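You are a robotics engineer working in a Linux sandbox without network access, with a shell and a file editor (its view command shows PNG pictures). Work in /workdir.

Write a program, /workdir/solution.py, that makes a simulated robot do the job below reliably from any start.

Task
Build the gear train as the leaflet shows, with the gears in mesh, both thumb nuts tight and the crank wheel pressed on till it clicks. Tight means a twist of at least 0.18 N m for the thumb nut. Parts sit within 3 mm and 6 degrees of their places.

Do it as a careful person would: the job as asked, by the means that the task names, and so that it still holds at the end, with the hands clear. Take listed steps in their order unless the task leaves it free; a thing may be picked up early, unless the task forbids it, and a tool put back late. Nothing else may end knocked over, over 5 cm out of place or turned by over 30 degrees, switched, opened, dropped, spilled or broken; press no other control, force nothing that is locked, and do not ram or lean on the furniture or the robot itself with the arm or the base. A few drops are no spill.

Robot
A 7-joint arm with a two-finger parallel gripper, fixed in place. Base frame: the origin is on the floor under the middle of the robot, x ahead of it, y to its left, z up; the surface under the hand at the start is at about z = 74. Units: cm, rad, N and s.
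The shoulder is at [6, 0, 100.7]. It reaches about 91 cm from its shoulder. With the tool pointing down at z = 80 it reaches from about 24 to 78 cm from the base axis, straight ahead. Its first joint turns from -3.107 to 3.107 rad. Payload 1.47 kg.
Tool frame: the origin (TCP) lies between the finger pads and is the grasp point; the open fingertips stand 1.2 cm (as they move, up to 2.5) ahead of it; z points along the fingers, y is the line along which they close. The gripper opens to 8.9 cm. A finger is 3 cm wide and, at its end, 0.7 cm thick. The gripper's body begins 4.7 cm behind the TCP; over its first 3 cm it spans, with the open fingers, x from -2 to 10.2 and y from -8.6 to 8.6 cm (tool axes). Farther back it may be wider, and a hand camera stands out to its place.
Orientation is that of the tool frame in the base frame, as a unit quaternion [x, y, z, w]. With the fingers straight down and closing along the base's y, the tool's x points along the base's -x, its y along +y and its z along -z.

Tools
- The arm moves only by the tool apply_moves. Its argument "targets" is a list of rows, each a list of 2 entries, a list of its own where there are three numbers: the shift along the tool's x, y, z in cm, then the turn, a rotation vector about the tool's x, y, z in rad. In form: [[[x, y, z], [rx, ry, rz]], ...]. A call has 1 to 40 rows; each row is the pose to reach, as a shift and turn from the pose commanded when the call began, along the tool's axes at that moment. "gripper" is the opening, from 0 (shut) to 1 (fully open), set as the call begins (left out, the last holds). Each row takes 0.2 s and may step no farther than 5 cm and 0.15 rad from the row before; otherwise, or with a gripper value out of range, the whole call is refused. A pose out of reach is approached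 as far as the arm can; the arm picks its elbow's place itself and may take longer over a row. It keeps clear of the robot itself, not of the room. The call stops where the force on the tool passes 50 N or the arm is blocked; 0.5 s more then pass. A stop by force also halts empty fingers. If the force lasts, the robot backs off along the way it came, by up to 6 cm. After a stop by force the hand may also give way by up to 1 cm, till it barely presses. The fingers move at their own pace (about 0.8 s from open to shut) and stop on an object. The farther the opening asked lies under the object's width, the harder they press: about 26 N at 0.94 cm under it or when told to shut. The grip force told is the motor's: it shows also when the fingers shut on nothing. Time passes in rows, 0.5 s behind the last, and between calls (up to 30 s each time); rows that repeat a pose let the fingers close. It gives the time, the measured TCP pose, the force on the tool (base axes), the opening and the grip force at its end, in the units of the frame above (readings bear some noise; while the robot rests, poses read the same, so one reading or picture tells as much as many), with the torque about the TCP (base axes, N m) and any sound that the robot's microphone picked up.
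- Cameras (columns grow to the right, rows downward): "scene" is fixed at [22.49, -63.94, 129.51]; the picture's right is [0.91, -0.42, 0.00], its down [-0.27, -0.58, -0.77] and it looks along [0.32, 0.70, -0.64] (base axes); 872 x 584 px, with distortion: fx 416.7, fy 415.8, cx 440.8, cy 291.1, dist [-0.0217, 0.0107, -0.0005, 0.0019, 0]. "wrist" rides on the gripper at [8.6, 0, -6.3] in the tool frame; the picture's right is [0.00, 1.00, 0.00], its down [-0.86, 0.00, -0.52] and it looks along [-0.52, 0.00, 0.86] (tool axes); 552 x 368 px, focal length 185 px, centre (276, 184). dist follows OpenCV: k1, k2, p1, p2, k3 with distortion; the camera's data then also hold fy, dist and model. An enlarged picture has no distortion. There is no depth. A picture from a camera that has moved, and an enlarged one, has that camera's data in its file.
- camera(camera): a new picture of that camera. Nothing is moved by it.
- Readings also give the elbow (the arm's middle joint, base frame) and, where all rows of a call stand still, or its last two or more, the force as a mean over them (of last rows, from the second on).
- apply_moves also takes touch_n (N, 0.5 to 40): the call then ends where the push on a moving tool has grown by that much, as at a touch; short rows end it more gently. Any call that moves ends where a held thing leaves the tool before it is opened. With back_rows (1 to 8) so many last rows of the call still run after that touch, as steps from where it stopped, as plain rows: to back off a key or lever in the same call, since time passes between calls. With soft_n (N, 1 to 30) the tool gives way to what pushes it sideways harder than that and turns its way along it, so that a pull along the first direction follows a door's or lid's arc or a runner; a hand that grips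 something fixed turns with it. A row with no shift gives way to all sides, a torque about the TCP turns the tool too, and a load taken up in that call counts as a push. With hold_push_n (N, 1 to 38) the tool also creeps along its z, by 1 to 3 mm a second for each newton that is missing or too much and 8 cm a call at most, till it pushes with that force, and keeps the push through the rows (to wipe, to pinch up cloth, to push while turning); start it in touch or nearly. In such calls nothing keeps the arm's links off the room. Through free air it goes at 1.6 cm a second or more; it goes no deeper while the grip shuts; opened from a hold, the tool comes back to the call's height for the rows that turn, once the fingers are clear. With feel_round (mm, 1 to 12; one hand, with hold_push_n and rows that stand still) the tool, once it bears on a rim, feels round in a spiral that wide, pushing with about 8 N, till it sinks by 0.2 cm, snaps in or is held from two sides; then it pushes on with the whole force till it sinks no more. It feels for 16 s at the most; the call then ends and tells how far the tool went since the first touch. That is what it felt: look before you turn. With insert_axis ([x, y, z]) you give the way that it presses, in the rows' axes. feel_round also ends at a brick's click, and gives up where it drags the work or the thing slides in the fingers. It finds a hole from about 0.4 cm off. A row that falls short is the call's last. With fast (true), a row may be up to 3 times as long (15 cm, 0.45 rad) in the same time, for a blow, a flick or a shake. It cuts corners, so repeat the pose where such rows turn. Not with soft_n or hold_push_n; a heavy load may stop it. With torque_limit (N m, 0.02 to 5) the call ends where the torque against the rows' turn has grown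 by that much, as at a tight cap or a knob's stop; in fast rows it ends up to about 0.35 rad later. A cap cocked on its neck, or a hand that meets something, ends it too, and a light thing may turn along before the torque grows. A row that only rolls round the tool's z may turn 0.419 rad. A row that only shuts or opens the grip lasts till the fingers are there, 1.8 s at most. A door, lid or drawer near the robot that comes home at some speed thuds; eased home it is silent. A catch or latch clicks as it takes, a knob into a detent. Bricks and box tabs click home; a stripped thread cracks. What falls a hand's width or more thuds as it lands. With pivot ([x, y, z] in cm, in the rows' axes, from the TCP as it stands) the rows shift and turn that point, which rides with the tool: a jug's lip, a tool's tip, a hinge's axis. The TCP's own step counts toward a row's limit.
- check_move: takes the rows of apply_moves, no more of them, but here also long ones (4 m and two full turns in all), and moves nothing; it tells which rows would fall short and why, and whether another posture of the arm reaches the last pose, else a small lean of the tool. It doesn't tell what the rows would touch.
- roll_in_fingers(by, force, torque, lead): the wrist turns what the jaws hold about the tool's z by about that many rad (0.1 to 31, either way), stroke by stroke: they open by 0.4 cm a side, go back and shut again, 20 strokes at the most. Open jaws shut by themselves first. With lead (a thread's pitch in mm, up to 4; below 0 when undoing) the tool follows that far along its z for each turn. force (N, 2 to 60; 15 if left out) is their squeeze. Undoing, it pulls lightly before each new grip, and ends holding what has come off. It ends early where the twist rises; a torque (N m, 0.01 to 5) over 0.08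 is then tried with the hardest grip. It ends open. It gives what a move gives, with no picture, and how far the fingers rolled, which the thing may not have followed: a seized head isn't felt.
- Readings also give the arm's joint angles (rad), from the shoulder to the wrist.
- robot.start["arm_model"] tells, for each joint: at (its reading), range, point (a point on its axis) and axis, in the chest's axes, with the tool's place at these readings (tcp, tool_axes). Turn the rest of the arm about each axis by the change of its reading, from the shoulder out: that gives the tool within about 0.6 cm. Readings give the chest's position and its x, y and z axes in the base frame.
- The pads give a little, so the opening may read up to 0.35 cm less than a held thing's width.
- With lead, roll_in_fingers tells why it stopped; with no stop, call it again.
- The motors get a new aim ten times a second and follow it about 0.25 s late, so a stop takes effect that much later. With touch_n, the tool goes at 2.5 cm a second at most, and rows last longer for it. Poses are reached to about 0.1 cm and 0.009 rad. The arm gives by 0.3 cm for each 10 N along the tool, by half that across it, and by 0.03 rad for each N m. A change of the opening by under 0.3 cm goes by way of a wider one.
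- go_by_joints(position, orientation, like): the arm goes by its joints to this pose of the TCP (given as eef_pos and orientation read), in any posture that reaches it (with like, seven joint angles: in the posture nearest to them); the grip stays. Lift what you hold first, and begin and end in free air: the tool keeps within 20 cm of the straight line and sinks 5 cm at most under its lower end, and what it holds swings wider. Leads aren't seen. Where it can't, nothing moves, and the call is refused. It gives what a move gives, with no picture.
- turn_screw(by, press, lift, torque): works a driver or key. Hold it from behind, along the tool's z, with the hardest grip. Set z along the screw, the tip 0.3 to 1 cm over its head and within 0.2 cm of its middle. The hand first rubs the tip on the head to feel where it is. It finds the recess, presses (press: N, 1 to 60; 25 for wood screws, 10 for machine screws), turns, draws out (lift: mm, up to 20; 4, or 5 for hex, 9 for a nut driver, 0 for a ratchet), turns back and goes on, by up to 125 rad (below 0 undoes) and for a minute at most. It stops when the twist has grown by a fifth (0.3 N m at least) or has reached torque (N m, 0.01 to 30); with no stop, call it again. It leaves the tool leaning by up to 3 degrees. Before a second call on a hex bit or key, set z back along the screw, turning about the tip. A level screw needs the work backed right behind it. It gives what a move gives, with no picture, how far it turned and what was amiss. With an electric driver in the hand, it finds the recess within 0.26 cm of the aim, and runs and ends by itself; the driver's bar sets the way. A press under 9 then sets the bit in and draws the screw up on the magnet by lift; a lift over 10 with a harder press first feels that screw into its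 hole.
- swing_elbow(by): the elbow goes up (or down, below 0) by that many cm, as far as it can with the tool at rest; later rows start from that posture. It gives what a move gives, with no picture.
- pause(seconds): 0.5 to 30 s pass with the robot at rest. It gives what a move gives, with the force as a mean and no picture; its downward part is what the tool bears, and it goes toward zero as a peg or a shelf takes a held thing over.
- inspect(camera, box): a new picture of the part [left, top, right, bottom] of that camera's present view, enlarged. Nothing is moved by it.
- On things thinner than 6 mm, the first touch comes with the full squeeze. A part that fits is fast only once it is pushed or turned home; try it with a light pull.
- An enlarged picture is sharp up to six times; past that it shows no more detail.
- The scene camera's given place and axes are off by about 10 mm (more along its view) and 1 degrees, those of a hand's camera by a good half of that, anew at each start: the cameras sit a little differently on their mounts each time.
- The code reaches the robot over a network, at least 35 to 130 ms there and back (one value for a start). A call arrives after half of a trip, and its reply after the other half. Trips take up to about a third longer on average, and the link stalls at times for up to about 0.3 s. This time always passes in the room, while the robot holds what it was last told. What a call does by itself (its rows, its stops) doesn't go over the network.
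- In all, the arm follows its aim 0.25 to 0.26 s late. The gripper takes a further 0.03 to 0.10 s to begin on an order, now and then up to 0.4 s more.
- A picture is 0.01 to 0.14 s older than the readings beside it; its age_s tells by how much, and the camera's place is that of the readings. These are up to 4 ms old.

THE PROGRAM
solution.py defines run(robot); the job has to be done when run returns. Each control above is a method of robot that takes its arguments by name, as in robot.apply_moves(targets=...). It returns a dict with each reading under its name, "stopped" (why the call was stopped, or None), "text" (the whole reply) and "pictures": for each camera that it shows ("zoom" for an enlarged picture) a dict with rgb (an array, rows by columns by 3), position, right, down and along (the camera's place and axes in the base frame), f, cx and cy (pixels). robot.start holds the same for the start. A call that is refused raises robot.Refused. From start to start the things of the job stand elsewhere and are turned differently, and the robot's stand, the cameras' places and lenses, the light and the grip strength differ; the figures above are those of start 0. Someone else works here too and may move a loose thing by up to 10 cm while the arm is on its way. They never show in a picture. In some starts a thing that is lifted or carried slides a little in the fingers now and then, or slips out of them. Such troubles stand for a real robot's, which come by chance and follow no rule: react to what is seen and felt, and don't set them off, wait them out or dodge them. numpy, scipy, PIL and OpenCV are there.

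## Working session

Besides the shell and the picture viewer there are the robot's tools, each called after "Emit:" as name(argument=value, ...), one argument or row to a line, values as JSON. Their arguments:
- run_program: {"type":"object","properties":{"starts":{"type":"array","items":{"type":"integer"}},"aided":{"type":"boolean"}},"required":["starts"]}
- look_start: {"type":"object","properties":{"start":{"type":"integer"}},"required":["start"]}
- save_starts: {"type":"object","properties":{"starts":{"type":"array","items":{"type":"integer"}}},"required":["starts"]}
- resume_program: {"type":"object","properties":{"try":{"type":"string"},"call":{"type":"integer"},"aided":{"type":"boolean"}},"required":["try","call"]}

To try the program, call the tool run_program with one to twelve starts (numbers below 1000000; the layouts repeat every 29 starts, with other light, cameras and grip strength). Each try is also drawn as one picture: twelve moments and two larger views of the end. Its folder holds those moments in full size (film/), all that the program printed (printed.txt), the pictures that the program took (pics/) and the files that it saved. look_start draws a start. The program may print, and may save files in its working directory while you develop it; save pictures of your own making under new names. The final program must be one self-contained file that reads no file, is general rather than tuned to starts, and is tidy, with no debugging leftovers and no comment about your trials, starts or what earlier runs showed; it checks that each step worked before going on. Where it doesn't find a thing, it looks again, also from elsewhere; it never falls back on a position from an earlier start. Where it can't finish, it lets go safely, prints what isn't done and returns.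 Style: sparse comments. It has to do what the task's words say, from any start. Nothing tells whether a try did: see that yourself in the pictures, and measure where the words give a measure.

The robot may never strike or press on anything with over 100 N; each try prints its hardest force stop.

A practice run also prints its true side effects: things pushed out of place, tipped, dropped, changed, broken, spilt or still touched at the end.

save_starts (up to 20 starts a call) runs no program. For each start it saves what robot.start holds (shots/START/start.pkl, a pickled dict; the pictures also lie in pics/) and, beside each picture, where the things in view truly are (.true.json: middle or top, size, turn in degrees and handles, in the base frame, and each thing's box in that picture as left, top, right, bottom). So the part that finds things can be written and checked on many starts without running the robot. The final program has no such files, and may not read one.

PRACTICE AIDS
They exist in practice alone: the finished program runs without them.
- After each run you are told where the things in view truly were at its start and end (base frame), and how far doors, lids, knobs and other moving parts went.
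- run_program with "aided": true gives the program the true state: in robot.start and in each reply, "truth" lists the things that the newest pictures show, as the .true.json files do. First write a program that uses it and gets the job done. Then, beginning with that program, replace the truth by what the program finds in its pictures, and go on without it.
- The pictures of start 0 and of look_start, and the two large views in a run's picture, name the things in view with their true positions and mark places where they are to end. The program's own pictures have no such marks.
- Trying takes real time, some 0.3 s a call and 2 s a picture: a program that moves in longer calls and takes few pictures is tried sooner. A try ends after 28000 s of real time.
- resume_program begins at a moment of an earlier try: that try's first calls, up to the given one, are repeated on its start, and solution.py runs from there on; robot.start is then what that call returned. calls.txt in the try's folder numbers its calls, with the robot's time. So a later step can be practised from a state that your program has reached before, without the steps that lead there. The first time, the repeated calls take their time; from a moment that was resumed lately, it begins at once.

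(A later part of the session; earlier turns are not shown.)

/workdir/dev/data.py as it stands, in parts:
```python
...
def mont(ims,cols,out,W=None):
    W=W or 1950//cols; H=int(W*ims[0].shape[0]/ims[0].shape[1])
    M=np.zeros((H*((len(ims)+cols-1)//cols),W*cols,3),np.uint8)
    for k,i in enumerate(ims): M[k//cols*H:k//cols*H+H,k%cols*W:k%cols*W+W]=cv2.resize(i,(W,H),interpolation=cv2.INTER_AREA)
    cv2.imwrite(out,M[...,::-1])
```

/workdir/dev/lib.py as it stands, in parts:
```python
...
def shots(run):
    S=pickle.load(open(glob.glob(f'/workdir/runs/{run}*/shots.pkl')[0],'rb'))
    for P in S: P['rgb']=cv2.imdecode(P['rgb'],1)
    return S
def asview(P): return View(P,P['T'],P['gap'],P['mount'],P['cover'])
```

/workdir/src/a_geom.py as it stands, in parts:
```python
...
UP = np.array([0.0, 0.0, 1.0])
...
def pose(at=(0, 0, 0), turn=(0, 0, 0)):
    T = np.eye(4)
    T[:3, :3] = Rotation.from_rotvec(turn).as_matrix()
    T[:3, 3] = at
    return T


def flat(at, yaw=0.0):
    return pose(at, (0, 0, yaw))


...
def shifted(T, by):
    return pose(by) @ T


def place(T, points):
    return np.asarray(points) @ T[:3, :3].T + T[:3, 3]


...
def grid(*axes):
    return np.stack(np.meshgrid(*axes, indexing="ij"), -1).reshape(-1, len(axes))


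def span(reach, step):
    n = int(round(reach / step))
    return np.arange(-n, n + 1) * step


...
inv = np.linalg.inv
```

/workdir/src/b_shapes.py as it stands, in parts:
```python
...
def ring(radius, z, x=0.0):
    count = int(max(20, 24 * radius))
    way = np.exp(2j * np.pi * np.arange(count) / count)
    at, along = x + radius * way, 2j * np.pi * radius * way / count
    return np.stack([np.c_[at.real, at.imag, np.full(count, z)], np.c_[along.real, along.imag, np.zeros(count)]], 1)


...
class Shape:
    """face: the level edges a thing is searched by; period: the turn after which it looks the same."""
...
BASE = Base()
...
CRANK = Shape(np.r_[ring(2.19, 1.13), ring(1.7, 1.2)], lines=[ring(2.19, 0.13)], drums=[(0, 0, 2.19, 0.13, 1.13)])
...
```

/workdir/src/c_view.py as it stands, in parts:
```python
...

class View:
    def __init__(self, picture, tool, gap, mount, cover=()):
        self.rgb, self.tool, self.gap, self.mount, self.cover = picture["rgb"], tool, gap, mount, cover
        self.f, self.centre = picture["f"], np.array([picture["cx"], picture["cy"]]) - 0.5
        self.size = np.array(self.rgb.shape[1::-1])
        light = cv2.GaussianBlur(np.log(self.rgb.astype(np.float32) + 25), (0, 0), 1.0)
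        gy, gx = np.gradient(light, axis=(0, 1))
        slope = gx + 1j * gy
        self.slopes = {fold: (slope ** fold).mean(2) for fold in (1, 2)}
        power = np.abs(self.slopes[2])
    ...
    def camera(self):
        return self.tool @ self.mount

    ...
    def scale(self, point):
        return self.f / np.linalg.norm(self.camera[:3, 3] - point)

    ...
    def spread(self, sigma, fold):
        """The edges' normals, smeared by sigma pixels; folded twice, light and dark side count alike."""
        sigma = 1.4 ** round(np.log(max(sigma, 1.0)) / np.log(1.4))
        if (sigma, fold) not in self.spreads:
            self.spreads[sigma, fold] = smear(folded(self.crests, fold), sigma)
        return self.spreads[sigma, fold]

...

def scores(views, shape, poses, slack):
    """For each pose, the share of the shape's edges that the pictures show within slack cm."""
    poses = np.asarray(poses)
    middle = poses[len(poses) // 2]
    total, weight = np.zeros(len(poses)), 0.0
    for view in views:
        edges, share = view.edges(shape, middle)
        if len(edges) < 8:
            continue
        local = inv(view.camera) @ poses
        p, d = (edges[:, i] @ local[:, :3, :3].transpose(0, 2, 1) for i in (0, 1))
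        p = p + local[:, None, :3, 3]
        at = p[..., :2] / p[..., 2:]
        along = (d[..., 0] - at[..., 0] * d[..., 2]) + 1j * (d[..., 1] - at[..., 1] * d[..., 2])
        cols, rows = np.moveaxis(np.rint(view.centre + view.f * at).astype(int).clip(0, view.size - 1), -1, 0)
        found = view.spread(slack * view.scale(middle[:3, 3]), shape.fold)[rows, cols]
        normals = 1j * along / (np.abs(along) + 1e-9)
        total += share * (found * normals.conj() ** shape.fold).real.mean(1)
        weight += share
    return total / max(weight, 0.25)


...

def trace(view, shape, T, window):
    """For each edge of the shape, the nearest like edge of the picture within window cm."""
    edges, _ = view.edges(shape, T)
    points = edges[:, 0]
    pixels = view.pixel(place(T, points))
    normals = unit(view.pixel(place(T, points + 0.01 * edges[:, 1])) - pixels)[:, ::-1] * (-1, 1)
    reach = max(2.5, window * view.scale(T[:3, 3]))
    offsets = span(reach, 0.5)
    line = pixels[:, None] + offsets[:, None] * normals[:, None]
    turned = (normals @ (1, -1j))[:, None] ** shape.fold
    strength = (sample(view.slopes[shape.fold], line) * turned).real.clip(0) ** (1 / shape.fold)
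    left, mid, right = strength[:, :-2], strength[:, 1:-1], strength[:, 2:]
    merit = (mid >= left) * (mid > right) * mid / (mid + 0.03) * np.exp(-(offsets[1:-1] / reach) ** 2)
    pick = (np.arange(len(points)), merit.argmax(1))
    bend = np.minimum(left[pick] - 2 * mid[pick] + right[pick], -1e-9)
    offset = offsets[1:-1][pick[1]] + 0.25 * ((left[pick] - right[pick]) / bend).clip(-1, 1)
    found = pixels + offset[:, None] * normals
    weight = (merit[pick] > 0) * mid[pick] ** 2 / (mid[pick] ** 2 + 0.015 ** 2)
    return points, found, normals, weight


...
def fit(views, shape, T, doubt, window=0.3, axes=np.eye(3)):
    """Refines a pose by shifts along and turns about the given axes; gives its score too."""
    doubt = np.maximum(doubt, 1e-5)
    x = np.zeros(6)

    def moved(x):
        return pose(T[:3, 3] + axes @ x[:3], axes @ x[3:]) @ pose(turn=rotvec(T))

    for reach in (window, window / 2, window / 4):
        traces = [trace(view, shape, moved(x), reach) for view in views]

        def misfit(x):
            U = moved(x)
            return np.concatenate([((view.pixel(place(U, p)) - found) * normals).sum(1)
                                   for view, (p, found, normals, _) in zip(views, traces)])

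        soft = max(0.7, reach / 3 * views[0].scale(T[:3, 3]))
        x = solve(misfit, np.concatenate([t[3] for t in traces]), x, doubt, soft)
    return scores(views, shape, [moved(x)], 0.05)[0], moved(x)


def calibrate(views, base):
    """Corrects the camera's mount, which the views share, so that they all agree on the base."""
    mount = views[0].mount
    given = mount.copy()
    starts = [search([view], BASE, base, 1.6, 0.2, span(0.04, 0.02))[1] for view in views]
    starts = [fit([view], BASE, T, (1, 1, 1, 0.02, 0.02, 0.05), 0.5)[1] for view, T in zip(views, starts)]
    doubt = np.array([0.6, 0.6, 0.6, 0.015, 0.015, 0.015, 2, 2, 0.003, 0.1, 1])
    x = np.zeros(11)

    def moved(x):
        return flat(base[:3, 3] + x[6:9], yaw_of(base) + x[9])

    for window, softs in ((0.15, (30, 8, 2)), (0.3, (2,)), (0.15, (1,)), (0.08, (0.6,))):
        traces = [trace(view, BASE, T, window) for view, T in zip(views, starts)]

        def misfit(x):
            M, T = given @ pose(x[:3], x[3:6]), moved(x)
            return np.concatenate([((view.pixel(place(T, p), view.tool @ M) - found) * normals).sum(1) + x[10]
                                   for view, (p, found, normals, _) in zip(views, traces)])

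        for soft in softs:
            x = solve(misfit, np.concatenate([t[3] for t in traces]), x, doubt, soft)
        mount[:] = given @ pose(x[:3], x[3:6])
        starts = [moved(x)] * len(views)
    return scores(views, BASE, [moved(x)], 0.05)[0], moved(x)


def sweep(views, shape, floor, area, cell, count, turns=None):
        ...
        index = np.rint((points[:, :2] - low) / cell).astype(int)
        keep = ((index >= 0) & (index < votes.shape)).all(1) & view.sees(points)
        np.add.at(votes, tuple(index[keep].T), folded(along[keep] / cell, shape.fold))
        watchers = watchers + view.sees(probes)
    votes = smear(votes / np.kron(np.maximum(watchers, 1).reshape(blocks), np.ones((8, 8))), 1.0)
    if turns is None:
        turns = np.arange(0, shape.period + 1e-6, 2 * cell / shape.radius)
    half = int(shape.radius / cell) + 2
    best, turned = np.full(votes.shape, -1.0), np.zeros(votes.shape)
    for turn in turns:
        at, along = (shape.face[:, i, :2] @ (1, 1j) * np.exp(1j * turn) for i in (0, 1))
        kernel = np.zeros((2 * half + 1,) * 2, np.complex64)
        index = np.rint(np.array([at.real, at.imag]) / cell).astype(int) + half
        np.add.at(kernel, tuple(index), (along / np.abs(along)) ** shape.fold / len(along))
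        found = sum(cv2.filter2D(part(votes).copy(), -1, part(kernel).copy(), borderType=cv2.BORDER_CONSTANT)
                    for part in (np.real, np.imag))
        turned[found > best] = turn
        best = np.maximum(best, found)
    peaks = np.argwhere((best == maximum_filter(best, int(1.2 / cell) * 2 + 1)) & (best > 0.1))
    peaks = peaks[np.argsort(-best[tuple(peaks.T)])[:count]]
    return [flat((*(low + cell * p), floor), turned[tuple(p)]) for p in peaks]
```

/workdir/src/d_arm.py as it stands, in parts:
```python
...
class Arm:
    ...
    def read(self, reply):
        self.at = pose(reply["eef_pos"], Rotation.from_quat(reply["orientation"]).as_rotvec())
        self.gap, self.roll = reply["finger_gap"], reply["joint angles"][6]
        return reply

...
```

View /workdir/start0/pics/000_scene.png

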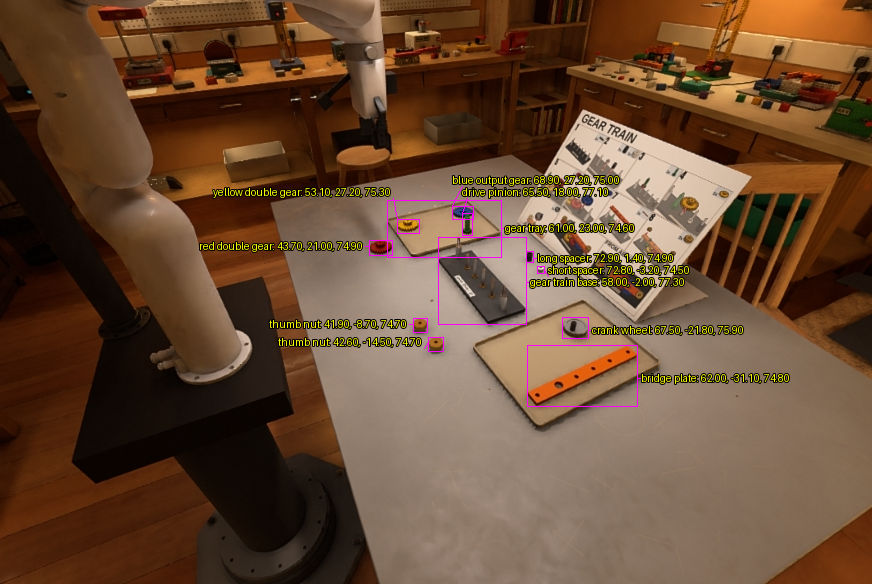

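```bash
cd /workdir && ls runs runs/013_start1 && cat runs/013_start1/printed.txt | cut -c1-220 | tail -80; cat dev/data.py dev/mont.py dev/w1.py
```

```text
runs:
002_start0
003_start0
004_start0
005_start0
006_start0
007_start0
008_start0
009_start12
009_start5
010_start41
010_start7
011_start10
011_start2
011_start8
011_start9
012_start0
013_start1
013_start2
013_start3
013_start4
013_start5
013_start6

runs/013_start1:
calls.txt
film
film.png
pics
printed.txt
shots.pkl
solution.py
  move [53.2 17.2 85. ] {'gripper': np.float64(0.7640449438202248)} err [-0.03  0.01 -0.07] [ 0.006 -0.002 -0.   ] F [-0.7, -0.7, 0.7] gap 6.72 t 185.7 
loose yellow double gear 0.840 [53.116 17.203 74.4  ] 0.969 moved [-0.084  0.003]
    truth 36 yellow double gear (53.100 17.200 75.300) yaw -88.000 tilt 0 (74.400 76.200)
grip yellow double gear [53.116 17.203 74.4  ] ([3.143 0.    0.    1.4  ] 0.634 0.264)
  move [53.116 17.203 85.   ] {'gripper': np.float64(0.7640449438202248)} err [0.034 0.017 0.05 ] [-0.002  0.004 -0.001] F [1.0, -0.6, 0.5] gap 6.72 t 187.9 
  move [53.116 17.203 78.761] {} err [ 0.104 -0.143 -0.111] [-0.    -0.    -0.001] F [-0.6, 0.0, -0.5] gap 6.72 t 189.1 
  move [53.116 17.203 78.761] {} err [-0.006 -0.103 -0.001] [ 0.    -0.002 -0.001] F [0.3, 0.3, 0.2] gap 6.72 t 190.1 
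  move [53.116 17.203 78.761] {} err [-0.006  0.057 -0.021] [ 0.    -0.002 -0.001] F [1.0, 0.2, 0.0] gap 6.72 t 191.1 
  move [53.116 17.203 76.761] {'touch_n': 5} err [-0.116  0.107  0.059] [-0.    -0.    -0.001] F [0.0, 0.1, -0.5] gap 6.72 t 193.3 
  move [53.116 17.203 76.761] {} err [-0.056  0.027  0.059] [ 0.    -0.002 -0.001] F [0.4, -0.3, -0.4] gap 6.72 t 194.3 
  move [53.08 17.22 80.83] {} err [ 0.11 -0.04 -0.04] [0. 0. 0.] F [0.6, 0.2, -0.1] gap 5.41 t 197.2 
  move [53.19 17.18 84.63] {} err [-0.21  0.13  0.07] [ 0.    -0.002 -0.   ] F [0.0, -0.2, 0.3] gap 5.41 t 198.2 
  move [ 58.138 -13.962  84.63 ] {} err [0.092 0.242 0.13 ] [-0.003  0.002  0.011] F [-0.4, 0.1, -0.2] gap 0.0 t 201.3 stopped in row 12: the held thing left the tool; the commanded pose is now the measured one
GRIP LOST 0.000
SETBACK it slipped from the fingers
  move [ 58.23 -13.72  88.76] {'gripper': 0.8} err [-0.09  0.08  0.08] [ 0.    -0.003  0.001] F [-0.1, 0.6, -1.0] gap 7.08 t 202.5 
===== yellow double gear 1
  move [ 50. -27. 107.] {'gripper': 1.0} err [-0.02  0.01  0.01] [-0.002  0.002 -0.002] F [-0.2, 0.0, 0.3] gap 8.88 t 209.4 
  move [ 50.   0. 107.] {'gripper': 1.0} err [ 0.06 -0.11  0.07] [0.008 0.001 0.002] F [1.0, 0.0, -0.1] gap 8.88 t 212.8 
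  move [ 50.  27. 107.] {'gripper': 1.0} err [-0.05  0.04  0.07] [-0.006 -0.004  0.   ] F [-0.5, -0.7, -0.1] gap 8.88 t 221.5 
base candidates ((0.673 [ 58. -12.  74.] 1.573) (0.358 [ 58.  -16.1  74. ] 1.573) (0.355 [58.   -8.05 74.  ] 1.573) (0.151 [ 59.4 -16.4  74. ] -1.585))
trays (([60.939 12.913] -0.000) ([ 61.95  -37.066] 0.000)) leaflet ([ 80.409 -11.962] 1.573)
found bridge plate ((0.440 [ 61.99  -42.142  74.4  ]))
found yellow double gear ((1.245 [ 66.6 -10.8  74. ]) (0.642 [71.6 -3.2 74. ]))
found red double gear ((1.272 [38.8  7.8 74. ]) (0.506 [84.6 50.  74. ]))
found blue output gear ((1.297 [69.  17.2 74.4]))
found crank wheel ((0.524 [ 74.589 -18.54   74.   ]))
found first thumb nut ((0.657 [72.086 -2.746 74.   ]) (0.642 [46.093 -3.252 74.   ]))
found second thumb nut ((0.642 [46.093 -3.252 74.   ]))
grip yellow double gear [ 66.6 -10.8  74. ] ([5.758 0.    0.    1.4  ] 0.717 0.367)
  move [ 66.6 -10.8  85. ] {'gripper': np.float64(0.7640449438202248)} err [ 0.06  0.06 -0.16] [-0.002  0.001 -0.001] F [-0.6, -0.1, 0.6] gap 6.75 t 249.4 
loose yellow double gear 0.289 [ 65.708 -10.431  74.   ] 0.047 moved [-0.892  0.369]
    truth 55 yellow double gear (66.200 -10.700 74.900) yaw -84.000 tilt 180 (74.000 75.800)
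SETBACK it was not where it had been seen
  move [ 66.66 -10.74  88.84] {'gripper': 0.8} err [ 0.03 -0.02  0.16] [ 0.001 -0.002  0.   ] F [-0.4, 0.0, -0.4] gap 7.06 t 251.1 
===== yellow double gear 2
  move [ 50. -27. 107.] {'gripper': 1.0} err [0.05 0.   0.04] [ 0.002 -0.002 -0.002] F [0.5, 0.1, 1.0] gap 8.9 t 255.4 
  move [ 50.   0. 107.] {'gripper': 1.0} err [-0.05 -0.01  0.08] [-0.001 -0.004 -0.   ] F [0.2, 0.1, 0.7] gap 8.9 t 260.3 
  move [ 50.  27. 107.] {'gripper': 1.0} err [-0.03 -0.03  0.  ] [-0.002  0.    -0.006] F [0.2, -0.8, 0.8] gap 8.9 t 269.0 
base candidates ((0.808 [ 58. -12.  74.] 1.573) (0.403 [ 58. -16.  74.] 1.573) (0.415 [58.  -7.9 74. ] 1.573) (0.165 [59.55 18.1  74.  ] -3.138))
trays (([60.981 12.949] -0.001) ([ 61.939 -37.002] -0.001)) leaflet ([ 80.449 -11.908] 1.571)
found bridge plate ((0.666 [ 61.958 -42.014  74.4  ]) (0.379 [ 65.565 -42.047  74.4  ]) (0.319 [ 64.062 -44.401  74.4  ]))
found yellow double gear ((0.638 [71.6 -2.8 74. ]))
found red double gear ((1.270 [38.8  7.8 74. ]) (0.511 [85.4 51.4 74. ]))
found blue output gear ((1.300 [69.  17.2 74.4]))
found crank wheel ((0.552 [ 74.613 -18.512  74.   ]))
found first thumb nut ((0.665 [46.117 -3.183 74.   ]))
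found second thumb nut ()
grip yellow double gear [71.6 -2.8 74. ] ([3.448 0.    0.    1.4  ] 1.239 0.000)
  move [71.6 -2.8 85. ] {'gripper': np.float64(0.7640449438202248)} err [ 0.09  0.02 -0.04] [-0.002 -0.     0.001] F [0.0, 0.7, 1.0] gap 6.78 t 299.1 
loose yellow double gear 0.110 [71.907 -2.778 74.   ] 0.748 moved [0.307 0.022]
    truth 74 yellow double gear (66.200 -10.700 74.900) yaw -84.000 tilt 180 (74.000 75.800)
SETBACK it was not where it had been seen
  move [71.69 -2.78 88.96] {'gripper': 0.8} err [0.08 0.13 0.01] [ 0.    -0.002  0.   ] F [0.6, -0.1, 0.0] gap 7.07 t 300.9 
===== yellow double gear 3
  move [ 50. -27. 107.] {'gripper': 1.0} err [ 0.04 -0.03  0.12] [ 0.006  0.004 -0.006] F [0.1, -0.2, -0.3] gap 8.87 t 303.4 
  move [ 50.   0. 107.] {'gripper': 1.0} err [-0.03  0.19  0.01] [0.003 0.005 0.005] F [0.2, 0.1, 0.6] gap 8.87 t 308.2 
  move [ 50.  27. 107.] {'gripper': 1.0} err [ 0.05  0.07 -0.03] [ 0.006 -0.004  0.006] F [-0.1, 0.4, 0.1] gap 8.87 t 317.3 
base candidates ((0.733 [ 58. -12.  74.] 1.573) (0.348 [58.   -8.05 74.  ] 1.573) (0.389 [ 58. -16.  74.] 1.573) (0.117 [59.55 18.25 74.  ] -3.138))
trays (([61.004 13.013] 0.000) ([ 61.954 -37.027] -0.001)) leaflet ([ 80.822 -12.191] 1.573)
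found bridge plate ((0.608 [ 61.974 -42.05   74.4  ]) (0.335 [ 65.584 -42.08   74.4  ]) (0.315 [ 64.089 -44.435  74.4  ]))
found yellow double gear ()
found red double gear ((1.266 [38.8  7.8 74. ]) (0.455 [86. 52. 74.]))
found blue output gear ((1.298 [69.  17.2 74.4]))
found crank wheel ((0.508 [ 74.652 -18.403  74.   ]))
found first thumb nut ((0.625 [72.204 -2.705 74.   ]) (0.602 [46.148 -3.211 74.   ]))
found second thumb nut ((0.602 [46.148 -3.211 74.   ]))
  move [ 52.  24. 104.] {'gripper': 1.0} err [-0.02  0.02 -0.02] [-0.001  0.001 -0.001] F [0.4, 0.0, 0.4] gap 8.87 t 345.0 
  move [ 52. -24. 104.] {'gripper': 1.0} err [-0.1  -0.09  0.06] [-0.001  0.001  0.001] F [0.1, 0.4, -0.6] gap 8.87 t 350.4 
base candidates ((0.769 [ 58. -12.  74.] 1.573) (0.408 [ 58.   -16.15  74.  ] 1.573) (0.404 [58.  -7.9 74. ] 1.573) (0.113 [59.85 17.95 74.  ] -3.138))
trays (([61.015 12.975] -0.000) ([ 61.963 -37.042] -0.001)) leaflet ([ 80.437 -11.94 ] 1.572)
found bridge plate ((0.605 [ 61.972 -42.076  74.4  ]) (0.364 [ 65.582 -42.104  74.4  ]))
found yellow double gear ((0.639 [80.  50.6 74. ]))
found red double gear ((1.272 [39.  8. 74.]) (0.456 [86. 52. 74.]))
found blue output gear ((1.293 [69.  17.2 74.4]))
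found crank wheel ((0.542 [ 74.629 -18.524  74.   ]))
found first thumb nut ((0.654 [72.205 -2.726 74.   ]) (0.612 [46.139 -3.222 74.   ]))
found second thumb nut ((0.612 [46.139 -3.222 74.   ]))
SETBACK it lies out of reach
cpu 135.051
import pickle, numpy as np, cv2
RUNS={12:'009_start12',5:'009_start5',41:'010_start41',7:'010_start7',10:'011_start10',8:'011_start8',2:'011_start2',9:'011_start9'}
def load(k):
    shots,things=pickle.load(open(f'/workdir/runs/{RUNS.get(k,k)}/shots.pkl','rb'))
    for P in shots: P['rgb']=cv2.imdecode(P['rgb'],1)
    return shots,things
def mont(ims,cols,out,W=None):
    W=W or 1950//cols; H=int(W*ims[0].shape[0]/ims[0].shape[1])
    M=np.zeros((H*((len(ims)+cols-1)//cols),W*cols,3),np.uint8)
    for k,i in enumerate(ims): M[k//cols*H:k//cols*H+H,k%cols*W:k%cols*W+W]=cv2.resize(i,(W,H),interpolation=cv2.INTER_AREA)
    cv2.imwrite(out,M[...,::-1])
import sys
from PIL import Image, ImageDraw
out=sys.argv[1]; cols=int(sys.argv[2]); fs=sys.argv[3:]
ims=[Image.open(f).convert('RGB') for f in fs]
W=min(max(i.size[0] for i in ims),1950//cols); H=int(W*2/3)
M=Image.new('RGB',(W*cols,H*((len(ims)+cols-1)//cols)))
for k,i in enumerate(ims):
    i=i.resize((W,H),Image.LANCZOS); ImageDraw.Draw(i).text((3,3),'/'.join(fs[k].split('/')[-3:]),fill=(255,255,0))
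    M.paste(i,((k%cols)*W,(k//cols)*H))
M.save(out)
from lib import *
for k in map(int,sys.argv[1:]):
    V,B,things=calibrated(k); sv=[v for v in V if v.tag=='survey']
    print('=====',k); t0=time.time()
    b=Bench(); b.base=B; b.find_furniture(sv); b.find_parts(sv,PARTS); print('time',time.time()-t0)
    for p in PARTS:
        if p not in b.loose: print('MISSING',p.name); continue
        T=b.loose[p]; t=min([t for t in things if t['name'] in p.name],key=lambda t:np.hypot(*(t['centre'][:2]-T[:2,3])))
        d=T[:3,3]-[*t['centre'][:2],t['foot_top_z'][0]]
        if abs(d).max()>.3: print('OFF',p.name,d)
        t0=time.time(); b.plan_grip(p,T)
```

```bash
cd /workdir/dev && cat > x1.py <<'E'
from lib import *
ims=[]
for r in ('012_start0','013_start2','013_start3','013_start5'):
    for P in shots(r):
        if P.get('name')=='crank wheel' and P['tag'] in('loose','held','seated'):
            ims.append(P['rgb'])
mont(ims,4,'/workdir/pics/x1.png',480)
E
python x1.py; grep -A32 '===== crank' ../runs/013_start3/printed.txt | cut -c1-200 | tail -14; grep -h 'rolled' ../runs/013_start3/printed.txt | cut -c1-330; grep -h '^base ' ../runs/013_start3/printed.txt | tail -4
```

```text
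base 0.894 [ 57.897 -12.035  74.   ] 1.574 moved [-0.013 -0.013]
    truth 61 gear train base (57.900 -12.000 77.300) yaw -90.000 tilt 0 (74.000 80.600)
  move [57.872 -6.616 84.73 ] {} err [ 0.088 -0.014 -0.08 ] [-0.003 -0.    -0.003] F [0.3, 0.6, 0.9] gap 4.34 t 727.1 
held crank wheel free 0.868 lift 0.014 pitch -0.003 [ 0.027 -0.004  2.516] firm 0.864 [ 0.02  -0.003  2.53 ] was [0.004 0.    2.53 ] world [57.971 -6.672 82.12 ] 1.683
    truth 62 crank wheel (58.000 -6.700 83.600) yaw -58.000 tilt 0 (82.100 85.100)
  move [57.869 -6.6   83.83 ] {} err [-0.049  0.01  -0.01 ] [-0.003 -0.001 -0.006] F [0.3, -0.2, -0.6] gap 4.34 t 728.4 
  move [57.82 -6.59 82.18] {'touch_n': 8} err [ 0.12 -0.04  0.38] [0. 0. 0.] F [-1.9, 0.2, 4.8] gap 4.34 t 731.5 heard: snap
lowered crank wheel foot 6.030 seat 6.000 entry 6.800
  move [57.92 -6.62 86.55] {} err [-0.08  0.01 -0.27] [0. 0. 0.] F [-0.2, -0.2, -1.5] gap 5.18 t 734.1 
seated crank wheel 0.892 [ 5.395 -0.002  6.   ] 1.680 [-0.07   0.031]
    truth 63 crank wheel (57.900 -6.600 81.500) yaw -58.000 tilt 0 (80.000 83.000)
  move [57.84 -6.61 90.28] {} err [ 0.   -0.01 -0.05] [0. 0. 0.] F [0.8, 0.4, 0.4] gap 5.18 t 735.6 
  move [57.84 -6.62 94.  ] {} err [-0.02  0.02  0.02] [0. 0. 0.] F [-1.2, -0.8, -0.5] gap 5.18 t 736.6 
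cpu 41.973
rolled [57.99 -2.42 82.62] F [0.0, 0.8, 0.0] gap 3.89 t 409.8 fingers rolled: 16.755 | strokes: 6 None
rolled [57.9  -2.4  82.44] F [-0.3, 0.2, -0.4] gap 3.89 t 469.7 fingers rolled: 16.581 | strokes: 6 None
rolled [57.89 -2.41 82.35] F [0.3, -0.8, -0.6] gap 3.89 t 534.7 fingers rolled: 8.221 | strokes: 8 | stopped: the twist at the wrist rose to the torque asked for 'the twist at the wrist rose to the torque asked for'
rolled [ 57.95 -21.65  82.61] F [-0.2, -0.5, -0.2] gap 3.87 t 623.2 fingers rolled: 20.944 | strokes: 7 None
rolled [ 57.89 -21.61  82.45] F [0.3, -0.3, 0.7] gap 3.87 t 682.8 fingers rolled: 15.708 | strokes: 6 None
rolled [ 57.89 -21.62  82.42] F [0.2, 0.2, 0.2] gap 3.84 t 705.9 fingers rolled: 1.222 | strokes: 3 | stopped: the twist at the wrist rose to the torque asked for 'the twist at the wrist rose to the torque asked for'
base 0.877 [ 57.99  -12.034  74.   ] 1.571 moved [ 0.005 -0.005]
base 0.890 [ 58.018 -12.013  74.   ] 1.571 moved [0.028 0.021]
base 0.870 [ 57.91  -12.022  74.   ] 1.575 moved [-0.108 -0.01 ]
base 0.894 [ 57.897 -12.035  74.   ] 1.574 moved [-0.013 -0.013]
```

View /workdir/pics/x1.png

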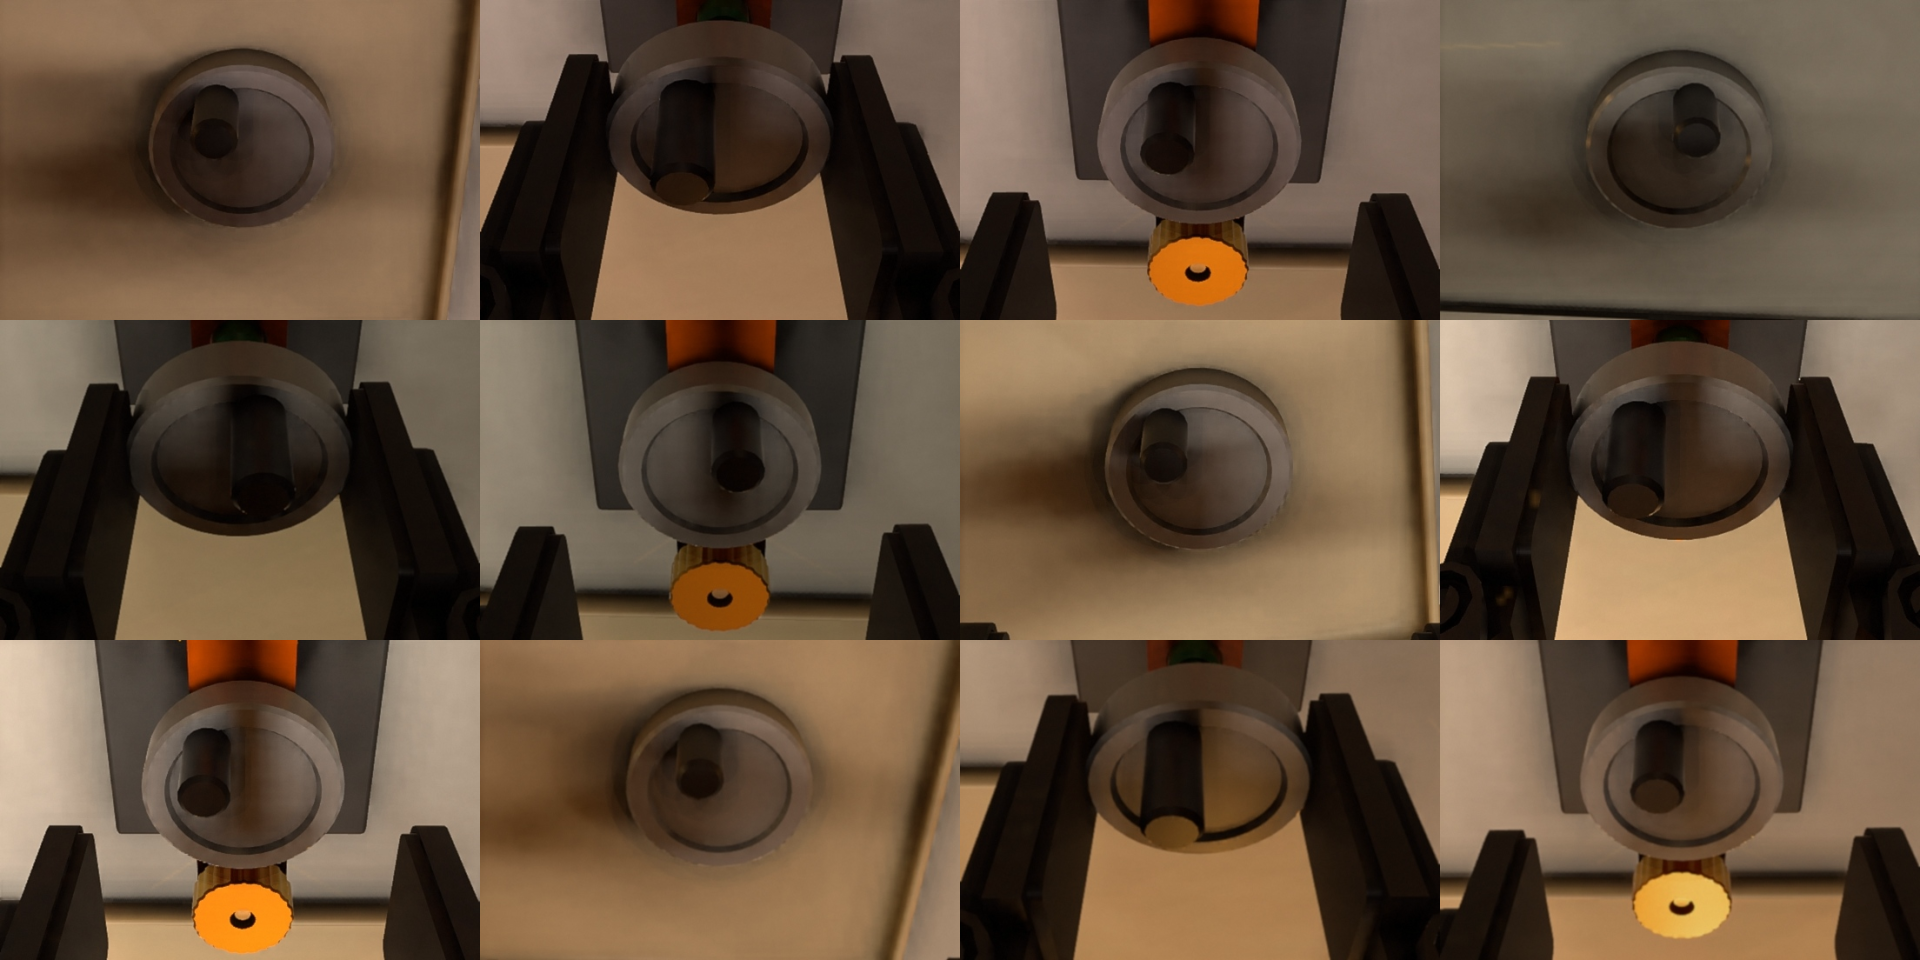

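```bash
cd /workdir && python - <<'E'
s=open('src/c_view.py').read()
a=s.index('def scores('); b=s.index('def trace(')
s=s[:a]+'''def scores(views, shape, T, slack, shifts=np.zeros((1, 3))):
    """For each shift of the pose, the share of the shape's edges that the pictures show within slack cm."""
    total, weight = np.zeros(len(shifts)), 0.0
    for view in views:
        edges, share = view.edges(shape, T)
        if len(edges) < 8:
            continue
        local = inv(view.camera) @ T
        p, d = place(local, edges[:, 0]), edges[:, 1] @ local[:3, :3].T
        normals = np.exp(1j * np.angle((d[:, :2] - p[:, :2] / p[:, 2:] * d[:, 2:]) @ (1j, -1))) ** shape.fold
        x, y, z = np.float32(shifts @ view.camera[:3, :3]).T[:, :, None] + np.float32(p.T[:, None])
        zoom, (cx, cy) = np.float32(view.f) / z, np.float32(view.centre)
        field = view.spread(slack * view.scale(T[:3, 3]), shape.fold)
        found = cv2.remap(field[..., None].view(np.float32), cx + zoom * x, cy + zoom * y, cv2.INTER_NEAREST)
        total += share / len(edges) * (found.reshape(len(shifts), -1) @ np.complex64(normals).view(np.float32))
        weight += share
    return total / max(weight, 0.25)


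def best_shift(views, shape, T, step, shifts):
    found = scores(views, shape, T, 0.6 * step, shifts)
    return found.max(), shifted(T, shifts[found.argmax()])


def search(views, shape, T, reach, step, turns=(0.0,), axes=np.eye(3)[:2]):
    """The best pose on a grid of shifts along some axes and of turns about the shape's own."""
    shifts = grid(*[span(reach, step)] * len(axes)) @ axes
    return best([best_shift(views, shape, T @ pose(turn=turn * UP if np.isscalar(turn) else turn), step, shifts)
                 for turn in turns])


'''+s[b:]
s=s.replace("return scores(views, shape, [moved(x)], 0.05)[0], moved(x)","return scores(views, shape, moved(x), 0.05)[0], moved(x)")
s=s.replace("return scores(views, BASE, [moved(x)], 0.05)[0], moved(x)","return scores(views, BASE, moved(x), 0.05)[0], moved(x)")
s=s.replace("""    best, turned = np.full(votes.shape, -1.0), np.zeros(votes.shape)""","""    merit, turned = np.full(votes.shape, -1.0), np.zeros(votes.shape)""")
s=s.replace("""        turned[found > best] = turn
        best = np.maximum(best, found)
    peaks = np.argwhere((best == maximum_filter(best, int(1.2 / cell) * 2 + 1)) & (best > 0.1))
    peaks = peaks[np.argsort(-best[tuple(peaks.T)])[:count]]
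    return [flat((*(low + cell * p), floor), turned[tuple(p)]) for p in peaks]
""","""        turned[found > merit] = turn
        merit = np.maximum(merit, found)
    return [flat((*(low + cell * p), floor), turned[tuple(p)]) for p in peaks(merit, 1.2 / cell, 0.1, count)]
""")
s=s.replace('''class View:
''','''def peaks(merit, apart_by, least, count):
    found = np.argwhere((merit == maximum_filter(merit, 2 * int(apart_by) + 1)) & (merit > least))
    return found[np.argsort(-merit[tuple(found.T)])[:count]]


def ranked(found):
    return sorted(found, key=lambda entry: -entry[0])


def best(found):
    """The (score, pose) with the highest score."""
    return max(found, key=lambda entry: entry[0], default=(0.0, None))


class View:
''')
open('src/c_view.py','w').write(s)
E
cd dev && cat > x2.py <<'E'
from lib import *
import itertools
items=[]
for r in ('012_start0','013_start2','013_start3','013_start5','013_start4'):
    for P in shots(r):
        if P.get('name')=='crank wheel' and P['tag'] in('loose','held','seated'):
            items.append((asview(P),P['pose'],[t['yaw'] for t in P['truth'] if t['name']=='crank wheel']))
t0=time.time(); print([round(scores([v],CRANK,T,.05)[0],2) for v,T,_ in items],time.time()-t0)
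res=[]
for off,r in itertools.product((0.8,0.9,1.0,1.1,1.2),(0.45,0.5,0.55)):
    sh=Shape(ring(r,2.92,off),2*np.pi,drums=[(off,0,r,1.1,2.92)])
    s=[search([v],sh,T,0,.07,np.arange(0,6.3,.05)) for v,T,_ in items]
    print(off,r,round(np.mean([x[0] for x in s]),3))
sh=Shape(np.r_[ring(1.7,1.2)])
for r,z in itertools.product((1.65,1.7,1.75),(1.0,1.1,1.2)):
    print(r,z,round(np.mean([scores([v],Shape(ring(r,z)),T,.03)[0] for v,T,_ in items]),3))
E
python x2.py
```

```text
[np.float64(0.87), np.float64(0.81), np.float64(0.87), np.float64(0.88), np.float64(0.86), np.float64(0.91), np.float64(0.94), np.float64(0.87), np.float64(0.89), np.float64(0.86), np.float64(0.77), np.float64(0.88), np.float64(0.92), np.float64(0.85), np.float64(0.91)] 0.2158207893371582
0.8 0.45 0.258
0.8 0.5 0.284
0.8 0.55 0.259
0.9 0.45 0.27
0.9 0.5 0.326
0.9 0.55 0.265
1.0 0.45 0.292
1.0 0.5 0.381
1.0 0.55 0.318
1.1 0.45 0.339
1.1 0.5 0.436
1.1 0.55 0.362
1.2 0.45 0.452
1.2 0.5 0.51
1.2 0.55 0.367
1.65 1.0 0.493
1.65 1.1 0.366
1.65 1.2 0.394
1.7 1.0 0.32
1.7 1.1 0.283
1.7 1.2 0.751
1.75 1.0 0.205
1.75 1.1 0.323
1.75 1.2 0.307
```

```bash
cd /workdir/dev && sed -i 's/(0.8,0.9,1.0,1.1,1.2),(0.45,0.5,0.55)/(1.2,1.25,1.3,1.35,1.4),(0.5,)/' x2.py && python x2.py | head -6
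```

```text
[np.float64(0.87), np.float64(0.81), np.float64(0.87), np.float64(0.88), np.float64(0.86), np.float64(0.91), np.float64(0.94), np.float64(0.87), np.float64(0.89), np.float64(0.86), np.float64(0.77), np.float64(0.88), np.float64(0.92), np.float64(0.85), np.float64(0.91)] 0.34015417098999023
1.2 0.5 0.51
1.25 0.5 0.478
1.3 0.5 0.476
1.35 0.5 0.611
1.4 0.5 0.697
```

```bash
cd /workdir/dev && cat > x2.py <<'E'
from lib import *
import itertools
items=[]
for r in ('012_start0','013_start2','013_start3','013_start5','013_start4'):
    for P in shots(r):
        if P.get('name')=='crank wheel' and P['tag'] in('loose','held','seated'):
            items.append((asview(P),P['pose'],[t['yaw'] for t in P['truth'] if t['name']=='crank wheel']))
for off,z in itertools.product((1.35,1.4,1.45,1.5),(2.85,2.9,2.95)):
    sh=Shape(ring(.5,z,off),2*np.pi,drums=[(off,0,.5,1.2,z)])
    s=[search([v],sh,T,0,.07,np.arange(0,6.3,.04)) for v,T,_ in items]
    print(off,z,round(np.mean([x[0] for x in s]),3))
E
python x2.py
```

```text
1.35 2.85 0.678
1.35 2.9 0.653
1.35 2.95 0.522
1.4 2.85 0.612
1.4 2.9 0.692
1.4 2.95 0.697
1.45 2.85 0.491
1.45 2.9 0.563
1.45 2.95 0.663
1.5 2.85 0.408
1.5 2.9 0.445
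1.5 2.95 0.517
```

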